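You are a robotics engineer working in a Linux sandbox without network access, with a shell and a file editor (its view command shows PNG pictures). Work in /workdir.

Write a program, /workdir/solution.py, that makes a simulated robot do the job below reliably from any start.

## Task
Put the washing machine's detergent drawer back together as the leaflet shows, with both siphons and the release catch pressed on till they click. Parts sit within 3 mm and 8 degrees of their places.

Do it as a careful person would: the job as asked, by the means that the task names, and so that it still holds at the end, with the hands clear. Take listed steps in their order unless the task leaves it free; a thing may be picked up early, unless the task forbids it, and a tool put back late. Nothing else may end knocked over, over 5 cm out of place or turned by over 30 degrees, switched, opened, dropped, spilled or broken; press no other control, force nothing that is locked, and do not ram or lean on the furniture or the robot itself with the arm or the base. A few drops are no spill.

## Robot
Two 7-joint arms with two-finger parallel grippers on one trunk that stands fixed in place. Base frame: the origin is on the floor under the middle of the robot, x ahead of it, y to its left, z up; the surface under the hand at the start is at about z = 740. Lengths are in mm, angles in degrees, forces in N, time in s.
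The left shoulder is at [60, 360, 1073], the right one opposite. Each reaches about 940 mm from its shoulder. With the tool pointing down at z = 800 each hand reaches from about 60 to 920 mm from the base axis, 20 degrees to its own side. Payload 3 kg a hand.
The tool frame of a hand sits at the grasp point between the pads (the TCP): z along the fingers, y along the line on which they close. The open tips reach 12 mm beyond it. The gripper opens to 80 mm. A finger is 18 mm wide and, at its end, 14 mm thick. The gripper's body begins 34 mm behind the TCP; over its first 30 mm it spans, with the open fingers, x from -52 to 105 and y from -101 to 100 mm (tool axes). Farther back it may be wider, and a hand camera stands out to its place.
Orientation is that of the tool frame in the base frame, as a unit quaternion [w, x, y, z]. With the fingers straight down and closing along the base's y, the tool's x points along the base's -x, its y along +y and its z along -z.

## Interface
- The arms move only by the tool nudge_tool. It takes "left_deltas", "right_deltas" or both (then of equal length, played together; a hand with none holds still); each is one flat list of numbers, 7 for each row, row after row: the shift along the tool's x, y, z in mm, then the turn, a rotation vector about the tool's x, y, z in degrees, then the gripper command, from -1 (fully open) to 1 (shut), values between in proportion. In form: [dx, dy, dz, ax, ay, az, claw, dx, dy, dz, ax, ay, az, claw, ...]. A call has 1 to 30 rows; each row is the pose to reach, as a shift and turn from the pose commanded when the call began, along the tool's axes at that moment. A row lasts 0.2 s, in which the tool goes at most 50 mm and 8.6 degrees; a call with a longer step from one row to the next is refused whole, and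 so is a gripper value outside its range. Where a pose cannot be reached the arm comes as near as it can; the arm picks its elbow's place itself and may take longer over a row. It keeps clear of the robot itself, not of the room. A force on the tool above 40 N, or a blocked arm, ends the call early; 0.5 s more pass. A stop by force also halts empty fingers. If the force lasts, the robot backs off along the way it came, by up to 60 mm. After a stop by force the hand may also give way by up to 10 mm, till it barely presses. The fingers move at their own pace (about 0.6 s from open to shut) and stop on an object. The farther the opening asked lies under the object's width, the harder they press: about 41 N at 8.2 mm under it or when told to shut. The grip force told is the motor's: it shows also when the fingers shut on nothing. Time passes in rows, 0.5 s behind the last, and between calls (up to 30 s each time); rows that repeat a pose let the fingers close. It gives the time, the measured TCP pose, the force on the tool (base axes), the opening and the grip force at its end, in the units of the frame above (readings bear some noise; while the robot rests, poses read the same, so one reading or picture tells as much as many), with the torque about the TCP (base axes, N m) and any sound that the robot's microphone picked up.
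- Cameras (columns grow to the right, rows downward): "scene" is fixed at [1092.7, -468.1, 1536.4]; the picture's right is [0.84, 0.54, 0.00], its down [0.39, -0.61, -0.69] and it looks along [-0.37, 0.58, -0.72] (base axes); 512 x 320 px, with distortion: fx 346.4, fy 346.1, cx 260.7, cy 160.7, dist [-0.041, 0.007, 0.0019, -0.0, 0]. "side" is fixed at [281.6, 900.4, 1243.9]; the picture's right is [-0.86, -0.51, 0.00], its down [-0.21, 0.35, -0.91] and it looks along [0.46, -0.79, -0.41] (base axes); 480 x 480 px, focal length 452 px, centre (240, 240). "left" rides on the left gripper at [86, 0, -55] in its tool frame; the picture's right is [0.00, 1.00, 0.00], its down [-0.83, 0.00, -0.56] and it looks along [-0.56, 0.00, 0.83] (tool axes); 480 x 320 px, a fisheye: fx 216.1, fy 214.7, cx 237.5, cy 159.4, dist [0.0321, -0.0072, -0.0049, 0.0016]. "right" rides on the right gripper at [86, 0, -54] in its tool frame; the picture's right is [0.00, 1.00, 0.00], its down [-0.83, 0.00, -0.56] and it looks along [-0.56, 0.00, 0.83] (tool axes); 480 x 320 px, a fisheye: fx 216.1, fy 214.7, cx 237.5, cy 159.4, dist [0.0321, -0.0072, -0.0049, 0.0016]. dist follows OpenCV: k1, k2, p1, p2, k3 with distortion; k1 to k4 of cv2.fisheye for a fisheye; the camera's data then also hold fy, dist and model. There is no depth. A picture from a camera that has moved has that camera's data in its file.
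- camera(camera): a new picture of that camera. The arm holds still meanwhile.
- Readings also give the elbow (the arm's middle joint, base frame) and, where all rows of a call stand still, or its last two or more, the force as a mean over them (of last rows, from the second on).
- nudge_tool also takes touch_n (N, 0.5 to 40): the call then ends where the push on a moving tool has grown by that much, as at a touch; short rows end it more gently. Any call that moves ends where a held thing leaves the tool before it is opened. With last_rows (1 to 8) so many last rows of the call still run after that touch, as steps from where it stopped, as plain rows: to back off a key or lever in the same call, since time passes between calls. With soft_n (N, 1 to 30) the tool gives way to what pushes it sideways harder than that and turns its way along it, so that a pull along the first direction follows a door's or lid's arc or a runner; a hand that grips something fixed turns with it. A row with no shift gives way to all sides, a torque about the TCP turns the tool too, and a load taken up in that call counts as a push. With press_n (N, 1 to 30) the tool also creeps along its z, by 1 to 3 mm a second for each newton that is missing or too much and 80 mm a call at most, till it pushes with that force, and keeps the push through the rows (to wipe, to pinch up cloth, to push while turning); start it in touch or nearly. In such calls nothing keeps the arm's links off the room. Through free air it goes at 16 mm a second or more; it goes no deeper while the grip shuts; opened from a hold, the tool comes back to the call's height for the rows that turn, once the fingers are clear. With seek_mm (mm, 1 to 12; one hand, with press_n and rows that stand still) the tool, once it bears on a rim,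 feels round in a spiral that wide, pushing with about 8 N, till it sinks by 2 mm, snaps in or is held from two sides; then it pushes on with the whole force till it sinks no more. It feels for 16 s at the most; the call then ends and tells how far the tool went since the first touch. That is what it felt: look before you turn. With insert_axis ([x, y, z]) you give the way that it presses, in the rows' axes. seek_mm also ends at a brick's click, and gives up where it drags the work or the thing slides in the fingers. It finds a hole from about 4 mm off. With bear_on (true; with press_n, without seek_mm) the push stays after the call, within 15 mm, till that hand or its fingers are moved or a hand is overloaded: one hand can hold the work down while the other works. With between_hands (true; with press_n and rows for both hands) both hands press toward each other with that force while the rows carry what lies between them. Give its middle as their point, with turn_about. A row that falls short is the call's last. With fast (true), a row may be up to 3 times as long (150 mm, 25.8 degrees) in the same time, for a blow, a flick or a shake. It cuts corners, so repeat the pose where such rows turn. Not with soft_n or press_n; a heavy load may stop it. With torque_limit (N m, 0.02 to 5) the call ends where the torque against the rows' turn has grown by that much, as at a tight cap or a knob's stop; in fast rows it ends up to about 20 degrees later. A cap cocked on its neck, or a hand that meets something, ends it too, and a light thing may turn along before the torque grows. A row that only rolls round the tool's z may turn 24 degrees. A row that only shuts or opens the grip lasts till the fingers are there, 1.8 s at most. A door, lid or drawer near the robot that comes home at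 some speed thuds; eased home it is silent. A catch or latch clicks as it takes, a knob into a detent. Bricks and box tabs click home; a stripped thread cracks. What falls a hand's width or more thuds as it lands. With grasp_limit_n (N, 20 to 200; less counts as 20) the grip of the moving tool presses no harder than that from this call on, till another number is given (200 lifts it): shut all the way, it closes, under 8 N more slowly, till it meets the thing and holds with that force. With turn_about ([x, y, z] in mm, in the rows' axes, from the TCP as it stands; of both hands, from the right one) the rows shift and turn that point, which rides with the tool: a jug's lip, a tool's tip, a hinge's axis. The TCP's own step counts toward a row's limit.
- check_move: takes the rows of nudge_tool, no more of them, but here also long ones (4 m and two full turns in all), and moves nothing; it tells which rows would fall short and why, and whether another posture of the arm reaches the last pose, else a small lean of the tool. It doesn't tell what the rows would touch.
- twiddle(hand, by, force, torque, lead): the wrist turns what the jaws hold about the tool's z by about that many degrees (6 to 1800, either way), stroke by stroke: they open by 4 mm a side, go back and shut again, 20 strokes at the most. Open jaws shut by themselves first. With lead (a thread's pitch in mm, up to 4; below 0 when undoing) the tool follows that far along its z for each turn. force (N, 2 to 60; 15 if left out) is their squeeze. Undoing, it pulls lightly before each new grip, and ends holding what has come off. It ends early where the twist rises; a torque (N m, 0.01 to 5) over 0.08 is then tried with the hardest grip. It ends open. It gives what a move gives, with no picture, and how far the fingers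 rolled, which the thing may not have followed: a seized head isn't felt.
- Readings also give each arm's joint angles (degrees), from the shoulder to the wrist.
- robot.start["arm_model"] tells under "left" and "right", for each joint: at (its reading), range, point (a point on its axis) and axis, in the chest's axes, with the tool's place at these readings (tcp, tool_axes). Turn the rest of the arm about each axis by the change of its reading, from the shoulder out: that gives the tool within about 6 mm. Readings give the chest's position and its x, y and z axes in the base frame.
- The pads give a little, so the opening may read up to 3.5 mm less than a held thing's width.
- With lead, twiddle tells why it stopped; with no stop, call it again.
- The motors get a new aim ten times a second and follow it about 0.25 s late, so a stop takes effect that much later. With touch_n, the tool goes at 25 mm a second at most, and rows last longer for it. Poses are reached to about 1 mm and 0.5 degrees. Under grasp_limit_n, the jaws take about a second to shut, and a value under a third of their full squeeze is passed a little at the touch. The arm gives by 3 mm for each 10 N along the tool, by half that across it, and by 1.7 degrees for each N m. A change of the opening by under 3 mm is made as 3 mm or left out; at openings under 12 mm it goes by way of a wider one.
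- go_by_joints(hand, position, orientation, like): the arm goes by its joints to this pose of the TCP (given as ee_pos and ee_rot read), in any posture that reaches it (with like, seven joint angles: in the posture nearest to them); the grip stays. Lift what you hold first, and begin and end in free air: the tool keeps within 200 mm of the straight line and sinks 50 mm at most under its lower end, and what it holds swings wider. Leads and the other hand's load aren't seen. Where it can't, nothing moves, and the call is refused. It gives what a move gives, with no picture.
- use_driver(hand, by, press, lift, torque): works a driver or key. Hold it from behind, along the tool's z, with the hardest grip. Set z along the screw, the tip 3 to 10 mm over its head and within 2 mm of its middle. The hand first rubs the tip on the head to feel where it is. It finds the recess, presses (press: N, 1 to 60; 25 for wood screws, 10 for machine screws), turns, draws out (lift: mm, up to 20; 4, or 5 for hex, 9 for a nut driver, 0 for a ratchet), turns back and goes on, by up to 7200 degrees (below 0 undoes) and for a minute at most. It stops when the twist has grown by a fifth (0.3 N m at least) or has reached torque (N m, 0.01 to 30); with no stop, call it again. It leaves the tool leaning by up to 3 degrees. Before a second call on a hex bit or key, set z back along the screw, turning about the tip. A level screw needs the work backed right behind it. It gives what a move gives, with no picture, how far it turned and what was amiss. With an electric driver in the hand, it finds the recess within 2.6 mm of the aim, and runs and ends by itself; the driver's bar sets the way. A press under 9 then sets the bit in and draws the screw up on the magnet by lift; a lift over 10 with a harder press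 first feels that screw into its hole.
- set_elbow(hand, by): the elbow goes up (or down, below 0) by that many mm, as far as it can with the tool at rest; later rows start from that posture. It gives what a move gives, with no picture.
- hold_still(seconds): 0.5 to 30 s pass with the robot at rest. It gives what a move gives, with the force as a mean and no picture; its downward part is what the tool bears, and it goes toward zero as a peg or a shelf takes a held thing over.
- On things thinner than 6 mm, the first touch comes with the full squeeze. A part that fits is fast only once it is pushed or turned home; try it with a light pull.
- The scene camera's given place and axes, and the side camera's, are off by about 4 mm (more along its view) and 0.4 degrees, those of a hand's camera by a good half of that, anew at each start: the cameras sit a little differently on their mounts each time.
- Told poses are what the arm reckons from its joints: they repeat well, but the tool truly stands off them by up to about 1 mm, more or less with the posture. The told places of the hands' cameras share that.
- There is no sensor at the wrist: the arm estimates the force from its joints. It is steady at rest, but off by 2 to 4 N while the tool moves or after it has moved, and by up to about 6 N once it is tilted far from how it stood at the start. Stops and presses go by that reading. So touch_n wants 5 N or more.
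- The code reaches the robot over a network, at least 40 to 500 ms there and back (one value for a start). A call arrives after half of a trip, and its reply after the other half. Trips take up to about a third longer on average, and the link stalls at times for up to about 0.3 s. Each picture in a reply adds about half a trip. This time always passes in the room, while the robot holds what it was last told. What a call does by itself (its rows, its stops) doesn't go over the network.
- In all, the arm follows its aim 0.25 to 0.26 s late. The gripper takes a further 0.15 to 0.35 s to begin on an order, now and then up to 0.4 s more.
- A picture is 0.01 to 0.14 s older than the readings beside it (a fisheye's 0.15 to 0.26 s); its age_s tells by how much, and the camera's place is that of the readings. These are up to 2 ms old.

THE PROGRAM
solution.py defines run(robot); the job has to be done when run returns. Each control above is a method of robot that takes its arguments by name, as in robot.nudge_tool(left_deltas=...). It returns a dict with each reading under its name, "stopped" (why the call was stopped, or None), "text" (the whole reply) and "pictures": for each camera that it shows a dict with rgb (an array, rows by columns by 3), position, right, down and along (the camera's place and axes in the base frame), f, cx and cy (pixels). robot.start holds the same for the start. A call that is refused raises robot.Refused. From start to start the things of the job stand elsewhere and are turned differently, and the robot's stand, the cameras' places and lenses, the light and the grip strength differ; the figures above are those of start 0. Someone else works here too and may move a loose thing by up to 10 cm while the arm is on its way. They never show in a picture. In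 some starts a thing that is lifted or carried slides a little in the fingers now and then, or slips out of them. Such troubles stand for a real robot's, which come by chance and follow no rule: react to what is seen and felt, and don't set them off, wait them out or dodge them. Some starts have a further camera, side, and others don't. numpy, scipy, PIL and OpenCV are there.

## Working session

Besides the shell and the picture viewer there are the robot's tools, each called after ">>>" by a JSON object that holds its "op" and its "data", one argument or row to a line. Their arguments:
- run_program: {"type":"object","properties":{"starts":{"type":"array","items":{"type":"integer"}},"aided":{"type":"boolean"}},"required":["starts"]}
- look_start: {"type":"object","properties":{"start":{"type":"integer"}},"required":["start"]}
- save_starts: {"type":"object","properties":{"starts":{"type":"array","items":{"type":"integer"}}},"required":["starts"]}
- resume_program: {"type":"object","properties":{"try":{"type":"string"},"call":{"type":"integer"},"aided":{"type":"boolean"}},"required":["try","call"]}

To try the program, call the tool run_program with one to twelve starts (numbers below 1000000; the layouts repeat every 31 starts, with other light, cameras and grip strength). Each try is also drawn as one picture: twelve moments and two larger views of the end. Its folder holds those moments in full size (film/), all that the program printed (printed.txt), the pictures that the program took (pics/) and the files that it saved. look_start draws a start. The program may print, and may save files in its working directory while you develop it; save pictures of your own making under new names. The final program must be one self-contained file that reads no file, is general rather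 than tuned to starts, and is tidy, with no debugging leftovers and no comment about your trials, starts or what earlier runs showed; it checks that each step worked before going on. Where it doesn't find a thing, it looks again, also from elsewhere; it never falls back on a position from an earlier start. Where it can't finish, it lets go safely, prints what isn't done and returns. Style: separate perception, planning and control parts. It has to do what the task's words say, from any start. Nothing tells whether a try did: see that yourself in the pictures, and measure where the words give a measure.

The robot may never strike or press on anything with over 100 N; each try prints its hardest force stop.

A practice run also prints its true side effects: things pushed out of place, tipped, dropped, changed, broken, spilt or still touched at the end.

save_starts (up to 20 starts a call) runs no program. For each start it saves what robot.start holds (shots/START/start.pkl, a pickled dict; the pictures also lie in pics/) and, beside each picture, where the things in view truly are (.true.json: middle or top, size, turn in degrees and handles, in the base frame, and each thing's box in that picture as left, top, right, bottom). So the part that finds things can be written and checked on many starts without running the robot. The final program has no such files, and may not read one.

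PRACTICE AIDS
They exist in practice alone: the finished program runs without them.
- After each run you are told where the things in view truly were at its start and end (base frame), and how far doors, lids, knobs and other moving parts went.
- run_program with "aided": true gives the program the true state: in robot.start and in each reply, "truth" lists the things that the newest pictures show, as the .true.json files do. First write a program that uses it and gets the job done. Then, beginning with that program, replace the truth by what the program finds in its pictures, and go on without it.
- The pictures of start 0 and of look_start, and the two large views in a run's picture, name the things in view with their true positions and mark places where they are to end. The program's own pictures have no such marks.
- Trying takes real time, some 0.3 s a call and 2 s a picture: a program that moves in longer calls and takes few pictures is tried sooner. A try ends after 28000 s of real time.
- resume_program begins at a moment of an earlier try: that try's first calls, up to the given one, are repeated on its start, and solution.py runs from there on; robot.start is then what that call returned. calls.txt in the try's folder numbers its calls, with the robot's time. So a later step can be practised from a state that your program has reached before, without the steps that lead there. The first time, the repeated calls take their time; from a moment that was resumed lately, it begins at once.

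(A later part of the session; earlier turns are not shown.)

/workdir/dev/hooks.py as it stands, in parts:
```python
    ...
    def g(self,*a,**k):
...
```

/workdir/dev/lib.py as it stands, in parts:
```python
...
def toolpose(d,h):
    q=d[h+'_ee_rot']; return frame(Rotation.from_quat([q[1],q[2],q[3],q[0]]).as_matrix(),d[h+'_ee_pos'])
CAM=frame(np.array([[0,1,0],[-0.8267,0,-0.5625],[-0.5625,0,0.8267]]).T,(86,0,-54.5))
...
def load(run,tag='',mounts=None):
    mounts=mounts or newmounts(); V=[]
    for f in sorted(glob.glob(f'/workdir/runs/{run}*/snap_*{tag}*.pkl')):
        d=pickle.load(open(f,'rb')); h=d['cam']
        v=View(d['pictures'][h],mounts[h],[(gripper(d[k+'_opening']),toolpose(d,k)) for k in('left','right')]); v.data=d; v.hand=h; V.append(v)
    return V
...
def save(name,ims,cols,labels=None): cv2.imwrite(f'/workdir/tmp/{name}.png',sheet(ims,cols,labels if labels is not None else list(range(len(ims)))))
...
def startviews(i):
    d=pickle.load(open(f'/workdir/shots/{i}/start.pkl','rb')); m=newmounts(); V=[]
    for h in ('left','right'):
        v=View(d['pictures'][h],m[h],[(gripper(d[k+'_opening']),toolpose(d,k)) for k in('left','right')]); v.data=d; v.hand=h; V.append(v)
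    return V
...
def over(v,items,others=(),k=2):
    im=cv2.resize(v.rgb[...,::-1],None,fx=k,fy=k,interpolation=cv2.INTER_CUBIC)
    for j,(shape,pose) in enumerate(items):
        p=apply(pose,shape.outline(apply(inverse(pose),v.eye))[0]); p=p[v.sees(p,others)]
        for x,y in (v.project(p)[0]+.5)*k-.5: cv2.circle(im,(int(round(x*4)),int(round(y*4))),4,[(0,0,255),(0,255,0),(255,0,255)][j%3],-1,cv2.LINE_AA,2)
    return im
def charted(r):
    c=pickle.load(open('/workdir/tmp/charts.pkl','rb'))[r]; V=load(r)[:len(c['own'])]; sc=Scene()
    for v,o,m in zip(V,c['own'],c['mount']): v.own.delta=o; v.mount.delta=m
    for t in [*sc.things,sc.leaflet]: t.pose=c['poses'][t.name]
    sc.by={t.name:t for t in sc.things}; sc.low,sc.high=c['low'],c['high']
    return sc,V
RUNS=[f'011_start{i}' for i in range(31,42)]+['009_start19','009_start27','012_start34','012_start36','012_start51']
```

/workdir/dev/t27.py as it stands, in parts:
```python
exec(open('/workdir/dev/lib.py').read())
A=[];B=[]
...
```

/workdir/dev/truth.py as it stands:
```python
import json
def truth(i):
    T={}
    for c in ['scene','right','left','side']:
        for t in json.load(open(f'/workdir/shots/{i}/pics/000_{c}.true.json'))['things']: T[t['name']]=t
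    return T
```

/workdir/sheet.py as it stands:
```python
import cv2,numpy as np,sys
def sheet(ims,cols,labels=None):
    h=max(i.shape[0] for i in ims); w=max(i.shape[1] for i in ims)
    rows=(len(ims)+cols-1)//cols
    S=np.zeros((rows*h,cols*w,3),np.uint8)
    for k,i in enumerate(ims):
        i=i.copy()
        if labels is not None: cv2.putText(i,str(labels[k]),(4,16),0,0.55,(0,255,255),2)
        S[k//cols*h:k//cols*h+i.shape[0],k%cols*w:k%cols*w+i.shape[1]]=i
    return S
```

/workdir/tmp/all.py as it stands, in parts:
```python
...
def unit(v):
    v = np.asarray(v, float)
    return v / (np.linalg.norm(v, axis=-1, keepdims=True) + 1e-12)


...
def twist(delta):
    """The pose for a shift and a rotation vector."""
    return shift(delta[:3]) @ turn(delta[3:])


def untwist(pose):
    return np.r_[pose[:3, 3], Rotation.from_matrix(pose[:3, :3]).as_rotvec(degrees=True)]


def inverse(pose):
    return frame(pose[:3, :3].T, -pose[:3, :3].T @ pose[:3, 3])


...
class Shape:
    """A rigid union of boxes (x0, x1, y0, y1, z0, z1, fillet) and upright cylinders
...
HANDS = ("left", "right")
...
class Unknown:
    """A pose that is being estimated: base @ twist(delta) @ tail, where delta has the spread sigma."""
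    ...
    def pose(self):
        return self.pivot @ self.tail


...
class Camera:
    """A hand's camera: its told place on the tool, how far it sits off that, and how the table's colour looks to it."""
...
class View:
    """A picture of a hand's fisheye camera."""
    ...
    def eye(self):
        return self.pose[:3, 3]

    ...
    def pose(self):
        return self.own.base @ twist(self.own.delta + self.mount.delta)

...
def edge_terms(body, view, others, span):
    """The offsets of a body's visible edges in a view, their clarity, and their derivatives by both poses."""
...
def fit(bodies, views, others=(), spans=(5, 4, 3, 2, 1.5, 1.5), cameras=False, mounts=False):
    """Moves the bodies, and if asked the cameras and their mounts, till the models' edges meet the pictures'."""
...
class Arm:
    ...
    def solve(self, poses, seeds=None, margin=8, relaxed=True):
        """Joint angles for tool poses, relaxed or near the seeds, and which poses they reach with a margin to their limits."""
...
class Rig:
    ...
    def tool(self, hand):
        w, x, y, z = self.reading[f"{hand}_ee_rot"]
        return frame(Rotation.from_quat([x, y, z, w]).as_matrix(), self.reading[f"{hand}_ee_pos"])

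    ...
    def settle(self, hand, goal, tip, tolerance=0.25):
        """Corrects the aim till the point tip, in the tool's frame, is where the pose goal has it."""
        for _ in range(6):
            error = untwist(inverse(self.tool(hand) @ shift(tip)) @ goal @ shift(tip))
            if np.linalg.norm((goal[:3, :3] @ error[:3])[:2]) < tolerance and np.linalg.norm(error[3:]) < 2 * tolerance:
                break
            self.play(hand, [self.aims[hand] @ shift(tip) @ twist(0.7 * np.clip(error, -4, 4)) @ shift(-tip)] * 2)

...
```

```bash
cd /workdir && cat > dev/t28.py <<'E'
exec(open('/workdir/dev/lib.py').read())
# marks: start,end, direction in which the ends may move
M=[[(9,49.6,-4),(9,49.6,9),Y],[(9,54.8,-4),(9,54.8,9),Y],[(9,42,10),(9,54,10),Z],[(9,56.5,-6.5),(9,66,-20),Y],[(9,49.5,-7),(9,58,-20),Y],
   [(9,67.3,-23),(9,67.3,-31),Y],[(7,48.7,-5.6),(-8,48.7,-5.6),Z],[(21,1,-36.4),(21,60,-36.4),Z]]
M=[[np.array(x,float) for x in m] for m in M]
def shape():
    return Shape([(0,0.1,0,0.1,-100,-99.9)],marks=[(a*(1,s,1),b*(1,s,1),unit(X-Z)) for a,b,_ in M for s in (1,-1)],spacing=1.5)
V=[]
for i in range(31): V+=startviews(i)
names=[]
for r in RUNS:
    W=load(r)[:10]
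    for h in HANDS:
        w=[v for v in W if v.hand==h and v.data[h+'_opening']>79]; d=w[0].data
        v=View({**d['pictures'][h],'rgb':np.mean([x.rgb for x in w],0).astype(np.uint8)},Camera(CAM),[]); v.data=d; v.hand=h; V.append(v); names.append((r,h))
place={h:CAM@twist(np.mean([untwist(inverse(CAM)@inverse(toolpose(v.data,h))@v.pose) for v in V if v.hand==h],0)) for h in HANDS}
for v in V: v.limbs=[]; v.tool=v.pose@inverse(place[v.hand])
for it in range(5):
    S=shape(); D=[]; Q=[]; A=np.zeros((len(M),2,2)); b=np.zeros((len(M),2)); cl=np.zeros((len(M),3))
    for v in V:
        f=Unknown(v.tool,(2.5,2.5,2.5,.3,.3,.3),shape=S); fit([f],[v],spans=(10,8,6,4,3,2,1.5)); D.append(f.delta); Q.append(f.quality)
        off,c,jb,_,idx,_=edge_terms(f,v,[],2.5); p=S.edges[idx,:3]; sg=np.sign(p[:,1]); q=p.copy(); q[:,1]*=sg
        for k,(a,e,dr) in enumerate(M):
            u=(q-a)@(e-a)/((e-a)@(e-a)); on=(np.linalg.norm(a+u[:,None]*(e-a)-q,axis=1)<0.01)&(u>0)&(u<1)
            j=(jb[:,:3]*dr*np.c_[1+0*sg,sg,1+0*sg]).sum(1); J=np.c_[j*(1-u),j*u][on]; w=(c/(1+off**2)**2)[on]
            A[k]+=(J.T*w)@J; b[k]+=(J.T*w)@off[on]; cl[k]+=on.sum(),w.sum(),w@off[on]**2
    D=np.array(D); mean=D.mean(0); mean[[1,3,5]]=0
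    for k,m in enumerate(M):
        x=np.linalg.solve(A[k]+np.eye(2),b[k])
        if k in (0,1,2,5,6,7): x[:]=x.mean()
        m[0]=m[0]+x[0]*m[2]; m[1]=m[1]+x[1]*m[2]
        if it==2: m[0]=m[0]+mean[:3]; m[1]=m[1]+mean[:3]
    print(it,D.mean(0),D.std(0),np.mean(Q),np.min(Q))
for m,c in zip(M,cl): print(m[0],m[1],c[1]/c[0],(c[2]/c[1])**.5)
C=pickle.load(open('/workdir/tmp/charts.pkl','rb')); E=[]
for (r,h),d in zip(names,D[62:]):
    m=C[r]['mount'][0 if h=='left' else -1]
    s=untwist(inverse(place[h]@twist(m)@inverse(place[h])))
    E.append(d-s); print(r,h,d[:3],s[:3])
print(np.mean(E,0),np.std(E,0),f.spread)
E
python dev/t28.py
```

```text
0 [-0.92 -0.72  0.73 -0.04  0.04  0.03] [1.83 1.38 1.95 0.22 0.13 0.11] 0.6402496175518394 0.20571559561074831
1 [-0.93 -0.73  0.71 -0.03  0.02  0.01] [1.83 1.38 1.97 0.22 0.15 0.11] 0.6606330555361046 0.21732877801015718
2 [-0.94 -0.73  0.71 -0.03  0.01  0.01] [1.83 1.38 1.97 0.22 0.15 0.12] 0.6634274636434055 0.2215207976022574
3 [-0.34 -0.76  0.23 -0.05  0.02  0.02] [1.77 1.37 1.86 0.24 0.15 0.13] 0.6611054141282804 0.21175497011237418
4 [-0.31 -0.77  0.22 -0.04  0.02  0.02] [1.76 1.37 1.87 0.23 0.15 0.12] 0.6610339268607246 0.21143298941234662
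[ 8.06 49.68 -3.29] [ 8.06 49.68  9.71] 0.8066364030860385 0.23912692694107754
[ 8.06 54.9  -3.29] [ 8.06 54.9   9.71] 0.7329675765583715 0.24169561204675574
[ 8.06 42.   10.48] [ 8.06 54.   10.48] 0.5832873326515033 0.34442287463958743
[ 8.06 56.9  -5.79] [  8.06  66.03 -19.29] 0.6565885715023523 0.2616708969978149
[ 8.06 49.25 -6.29] [  8.06  57.8  -19.29] 0.5344624894991385 0.28493085287483
[  8.06  67.22 -22.29] [  8.06  67.22 -30.29] 0.6784706927959668 0.26115726031225156
[ 6.06 48.7  -4.66] [-8.94 48.7  -4.66] 0.6443094451016412 0.27497290533808155
[ 20.06   1.   -35.66] [ 20.06  60.   -35.66] 0.6318698075680041 0.2713811917886012
011_start31 left [-1.66 -2.72  2.88] [-1.15 -0.29  2.17]
011_start31 right [-0.48 -0.7   0.74] [0.93 0.19 1.26]
011_start32 left [-2.56 -1.39 -0.86] [-0.   -0.05 -2.72]
011_start32 right [-3.56 -1.29  2.76] [-0.4  -1.33  2.1 ]
011_start33 left [ 3.83 -1.96 -3.02] [-1.5  -0.47 -1.84]
011_start33 right [ 2.38 -1.92  1.05] [1.8  0.14 2.41]
011_start34 left [-0.19 -1.29 -1.92] [-0.24  0.41 -1.32]
011_start34 right [-0.8   0.15 -2.78] [ 0.02 -0.54 -1.7 ]
011_start35 left [-2.02 -0.36  0.82] [-0.63  0.27 -0.53]
011_start35 right [-0.26 -0.49  0.39] [ 0.58 -1.06 -0.19]
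011_start36 left [-1.27 -1.05  2.75] [-0.28 -0.03  1.83]
011_start36 right [-2.19 -0.46  2.02] [-0.15 -0.66  2.3 ]
011_start37 left [-0.65 -1.85  3.43] [0.39 0.76 0.97]
011_start37 right [-1.71 -1.29  3.66] [-0.2  -1.56  2.2 ]
011_start38 left [-0.21 -2.61 -1.07] [-1.   -0.47 -1.66]
011_start38 right [ 1.57  0.09 -0.38] [ 0.53 -0.12 -0.53]
011_start39 left [ 2.82 -1.73 -3.56] [ 1.55 -1.44 -1.02]
011_start39 right [-1.15  1.43  0.56] [-2.23  0.95  2.25]
011_start40 left [-0.28  0.17 -1.53] [ 1.43 -0.43 -3.86]
011_start40 right [-1.37  1.71  0.4 ] [-1.49  0.92  2.09]
011_start41 left [-0.18 -0.68 -2.24] [-0.64 -0.61 -2.66]
011_start41 right [0.16 1.07 2.01] [0.69 0.12 1.92]
009_start19 left [ 2.31 -2.7  -1.04] [ 1.87 -1.8  -0.09]
009_start19 right [-2.86  0.99  2.59] [-2.79  1.72  3.85]
009_start27 left [-1.75 -0.27 -0.77] [-0.41 -0.93 -2.8 ]
009_start27 right [ 0.4   0.2  -1.21] [0.28 0.83 0.31]
012_start34 left [-0.17 -1.3  -1.94] [ 1.15 -0.94 -2.03]
012_start34 right [-1.23 -0.2  -1.97] [ 0.42 -1.59 -1.9 ]
012_start36 left [-1.26 -1.06  2.73] [-1.04 -0.82  1.88]
012_start36 right [-2.18 -0.45  2.03] [-1.82 -1.75  1.9 ]
012_start51 left [ 0.64  0.84 -1.81] [ 4.89 -1.57 -6.31]
012_start51 right [0.88 1.47 1.59] [1.72 0.37 0.6 ]
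[-0.54 -0.25  0.23 -0.04  0.14 -0.05] [1.61 1.18 1.46 0.26 0.15 0.17] [0.11 0.14 0.11 0.11 0.19 0.22]
```

```bash
cd /workdir && cat >> dev/t28.py <<'E'
H=np.array([v.hand for v in V]); Q=np.array(Q)
for h in HANDS: print(h,'mean delta',D[H==h].mean(0),'told',place[h][:3,3],'true mean place',np.mean([(inverse(twist(d))@place[h])[:3,3] for d in D[H==h]],0), np.std([untwist(inverse(place[h])@inverse(twist(d))@place[h]) for d in D[H==h]],0))
print(np.sort(Q[:62])[:8],np.argsort(Q[:62])[:8],np.sort(Q[62:])[:8])
ims=[]
for k in [*np.argsort(Q)[:2],92]:
    ims.append(over(V[k],[(S,V[k].tool@twist(D[k]))],k=2)[300:,100:860])
save('a',ims,2)
E
python dev/t28.py | tail -3; cat dev/t10.py
```

```text
left mean delta [-0.32 -1.46 -0.29 -0.02  0.05  0.  ] told [ 84.96  -1.74 -55.76] true mean place [ 85.33  -0.26 -55.41] [1.11 1.09 1.96 0.15 0.14 0.24]
right mean delta [-0.31 -0.07  0.73 -0.06 -0.02  0.04] told [ 85.43  -0.25 -53.68] true mean place [ 85.72  -0.18 -54.43] [1.22 1.25 2.32 0.14 0.13 0.2 ]
[0.21 0.24 0.24 0.25 0.25 0.26 0.26 0.27] [22 26 25  3 24 44 12  0] [0.21 0.26 0.31 0.32 0.38 0.43 0.56 0.59]
exec(open('/workdir/dev/lib.py').read())
import time
NAMES={'shell':'detergent drawer shell','blue siphon':'blue siphon','green siphon':'green siphon','cover':'siphon cover','release catch':'release catch','sieve':'fluff sieve','gate':'liquid gate','basket':'tab basket','front panel':'front panel','block':'slotted block'}
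def test(V,T,tag):
    sc=Scene(); P={p.name:p for p in sc.parts}; t0=time.time(); sc.chart(V); L=sc.leaflet.pose
    print(tag,'table',sc.low,sc.high,'leaflet',None if L is None else (L[:2,3],round(heading(L[:3,0]))),f'{time.time()-t0:.1f}')
    for th in sc.things:
        t=time.time(); LAST.clear(); ok=sc.locate(th,V); G=[(round(x.evidence),round(float(x.contrast),2),round(float(x.edges),2)) for x in LAST if x]
        if not ok: print(tag,'NONE',th.name,G); continue
        b=0
        if b<0: th.pose=th.pose@shift(0,0,29)@turn(Y,180)
        if NAMES[th.name] not in T: continue
        s,B,tail=tpose(T[NAMES[th.name]]); R=B@tail
        e=np.linalg.norm(apply(R,s.middle)-th.middle); a=min(apart(R@w,th.pose)[1] for w in th.twins) if s is not SIPHON else np.degrees(np.arccos(np.clip(R[:3,2]@th.pose[:3,2],-1,1)))
        bad=e>9 or (a>8 and not (th.reversal is not None and a>172))
        if bad or verbose: print(tag,'BAD' if bad else '   ',f'{th.name:14s} e={e:5.1f} a={a:5.1f} bore {b:.2f} t {time.time()-t:.1f}',G)
    pickle.dump((sc.low,sc.high,sc.leaflet.pose),open(f'/workdir/tmp/room{int(tag.split("start")[1])%31}.pkl','wb'))
    print(tag,f'{time.time()-t0:.1f}s',flush=True)
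if __name__=='__main__':
  verbose=sys.argv[1]=='v'
  for a in sys.argv[2:]:
    f=glob.glob(f'/workdir/runs/{a}/truth.pkl')
    test(load(a)[:8],{**truth(int(a.split('start')[1])%31),**(pickle.load(open(f[0],'rb')) if f and '011' in a else {})},a)
```

View /workdir/tmp/a.png

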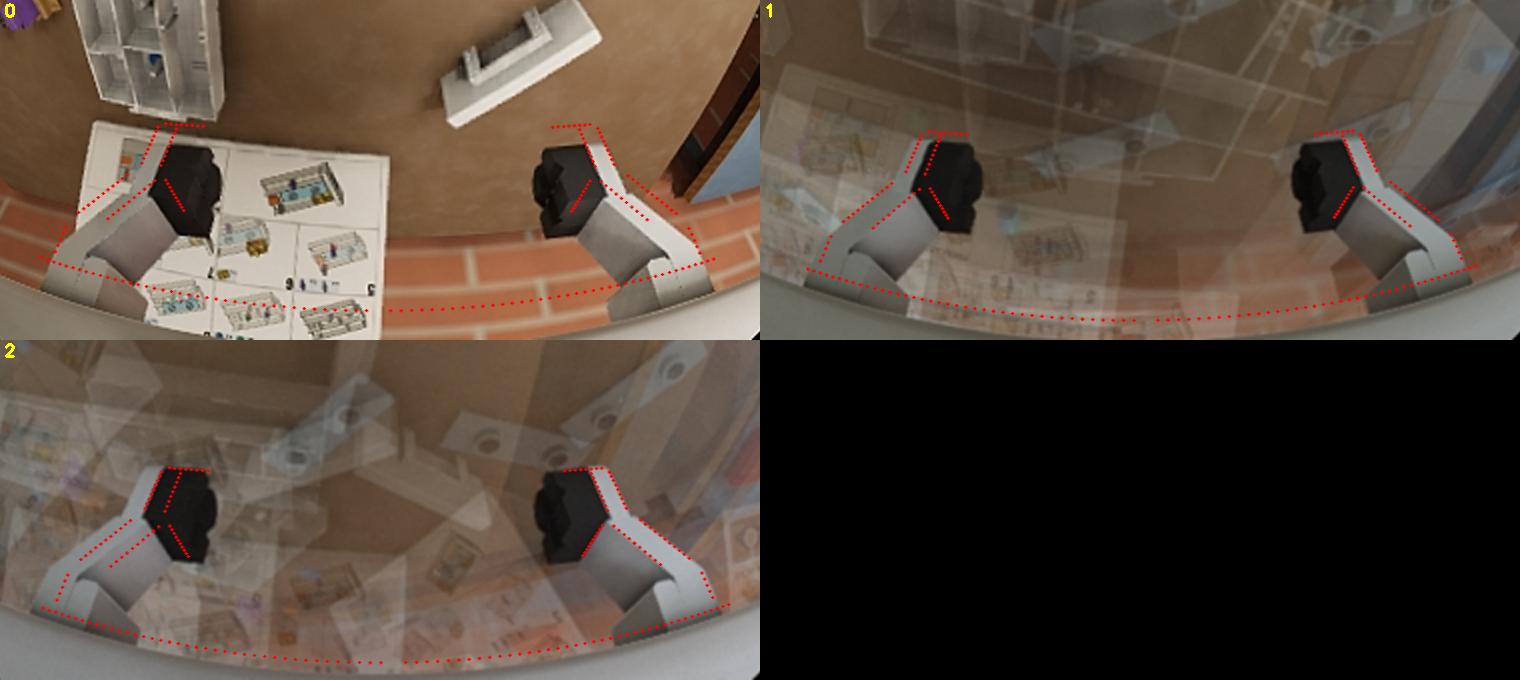

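```bash
cd /workdir && python - <<'E'
s=open('dev/t28.py').read()
s=s.replace("""        f=Unknown(v.tool,(2.5,2.5,2.5,.3,.3,.3),shape=S); fit([f],[v],spans=(10,8,6,4,3,2,1.5)); D""","""        fs=[]
        for st in ([v.best] if it>1 else [np.r_[place[v.hand][:3,:3]@o,0,0,0] for o in itertools.product((-3,0,3),(-3,0,3),(-6,0,6))]):
            f=Unknown(v.tool,(4,4,4,.3,.3,.3),shape=S); f.delta=st; fit([f],[v],spans=(6,4,3,2,1.5)); fs.append(f)
        f=max(fs,key=lambda f:f.quality); v.best=f.delta; v.hits=sum(np.abs(g.delta-f.delta).max()<.3 for g in fs); D""")
s=s.replace("if it==2: m[0]","if it in (2,3): m[0]").replace("range(5)","range(6)")
s=s.replace("; print(r,h,d[:3],s[:3])","")
s+="\nprint(sorted(v.hits for v in V)[:12]); print(np.array(E)[:,:3].T)\n"
open('dev/t28.py','w').write(s)
E
python dev/t28.py
```

```text
0 [-1.17 -1.01  0.33 -0.02  0.08  0.02] [2.05 1.54 2.68 0.14 0.17 0.08] 0.7333432479289252 0.4940474706852464
1 [-1.18 -1.    0.31 -0.01  0.04  0.01] [2.04 1.54 2.69 0.14 0.2  0.08] 0.7550367747865213 0.49557687796132877
2 [-1.2  -1.01  0.34 -0.01  0.   -0.  ] [2.04 1.54 2.66 0.15 0.18 0.09] 0.7653253204144977 0.4970899759002196
3 [-0.01 -1.01  0.01  0.   -0.01  0.  ] [2.04 1.54 2.64 0.14 0.18 0.08] 0.7717191293483088 0.4937696134349063
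4 [-0.   -1.01  0.    0.   -0.    0.  ] [2.04 1.54 2.64 0.14 0.18 0.08] 0.7718835469290188 0.4881579042669937
5 [-0.   -1.01  0.    0.   -0.    0.  ] [2.04 1.54 2.64 0.14 0.18 0.08] 0.7718336685036274 0.4881999477188103
[ 7.79 49.69 -3.65] [ 7.79 49.69  9.35] 0.889376589233642 0.21175577401620746
[ 7.79 54.91 -3.65] [ 7.79 54.91  9.35] 0.8208218815052635 0.19285496018089937
[ 7.79 42.   10.12] [ 7.79 54.   10.12] 0.7137516893413021 0.3066976057867458
[ 7.79 56.9  -6.15] [  7.79  66.02 -19.65] 0.7702117136404655 0.21695141650231825
[ 7.79 49.25 -6.65] [  7.79  57.8  -19.65] 0.6297799405933447 0.22613717124164284
[  7.79  67.21 -22.65] [  7.79  67.21 -30.65] 0.7867947921278834 0.20323049339839366
[ 5.79 48.7  -5.06] [-9.21 48.7  -5.06] 0.7903325081513823 0.25221750370757656
[ 19.79   1.   -36.03] [ 19.79  60.   -36.03] 0.7351170423423877 0.2339508166568551
[-0.23 -0.42  0.21 -0.02  0.12 -0.06] [1.13 1.36 1.15 0.1  0.17 0.12] [0.11 0.14 0.11 0.11 0.19 0.22]
left mean delta [-0.03 -1.82 -0.99  0.05  0.01 -0.03] told [ 84.96  -1.74 -55.76] true mean place [ 85.01   0.08 -54.75] [1.14 1.4  2.65 0.2  0.08 0.1 ]
right mean delta [ 0.02 -0.19  1.   -0.04 -0.01  0.04] told [ 85.43  -0.25 -53.68] true mean place [ 85.4   -0.07 -54.69] [1.43 1.38 2.83 0.16 0.1  0.13]
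[0.49 0.5  0.68 0.7  0.7  0.71 0.72 0.72] [12  7  3 57 21 35 40 43] [0.54 0.64 0.69 0.73 0.75 0.75 0.75 0.76]
[np.int64(1), np.int64(1), np.int64(1), np.int64(1), np.int64(1), np.int64(1), np.int64(1), np.int64(1), np.int64(1), np.int64(1), np.int64(1), np.int64(1)]
[[-0.27 -1.15 -2.3  -2.92  1.92  1.73  0.3  -0.56 -1.14 -0.58 -0.74 -1.79 -0.79 -1.24  1.05  1.31 -1.76  1.34  0.86  0.37  0.72 -0.28  0.71  0.19  0.41  0.38 -1.05
  -0.92  0.03 -0.11 -0.42 -0.59]
 [-2.46 -0.89 -1.35  0.03 -3.96 -2.65 -1.7   0.69 -0.63  0.57 -1.02  0.21 -2.72  0.26 -2.16  0.22  2.33  0.49 -1.07  0.8  -0.08  0.96 -0.91 -0.72 -0.42 -0.62 -0.36
   1.73 -0.24  1.29 -0.2   1.1 ]
 [ 1.1  -0.15 -0.37  1.04 -0.5  -1.36 -0.23 -0.72  1.73  0.95  1.29  0.1   2.9   1.83  0.96  0.52 -1.12 -1.31 -1.   -1.32  0.79  0.47 -0.58 -0.88 -1.54 -1.16  0.46
  -0.52  1.23  0.5   2.12  1.37]]
```

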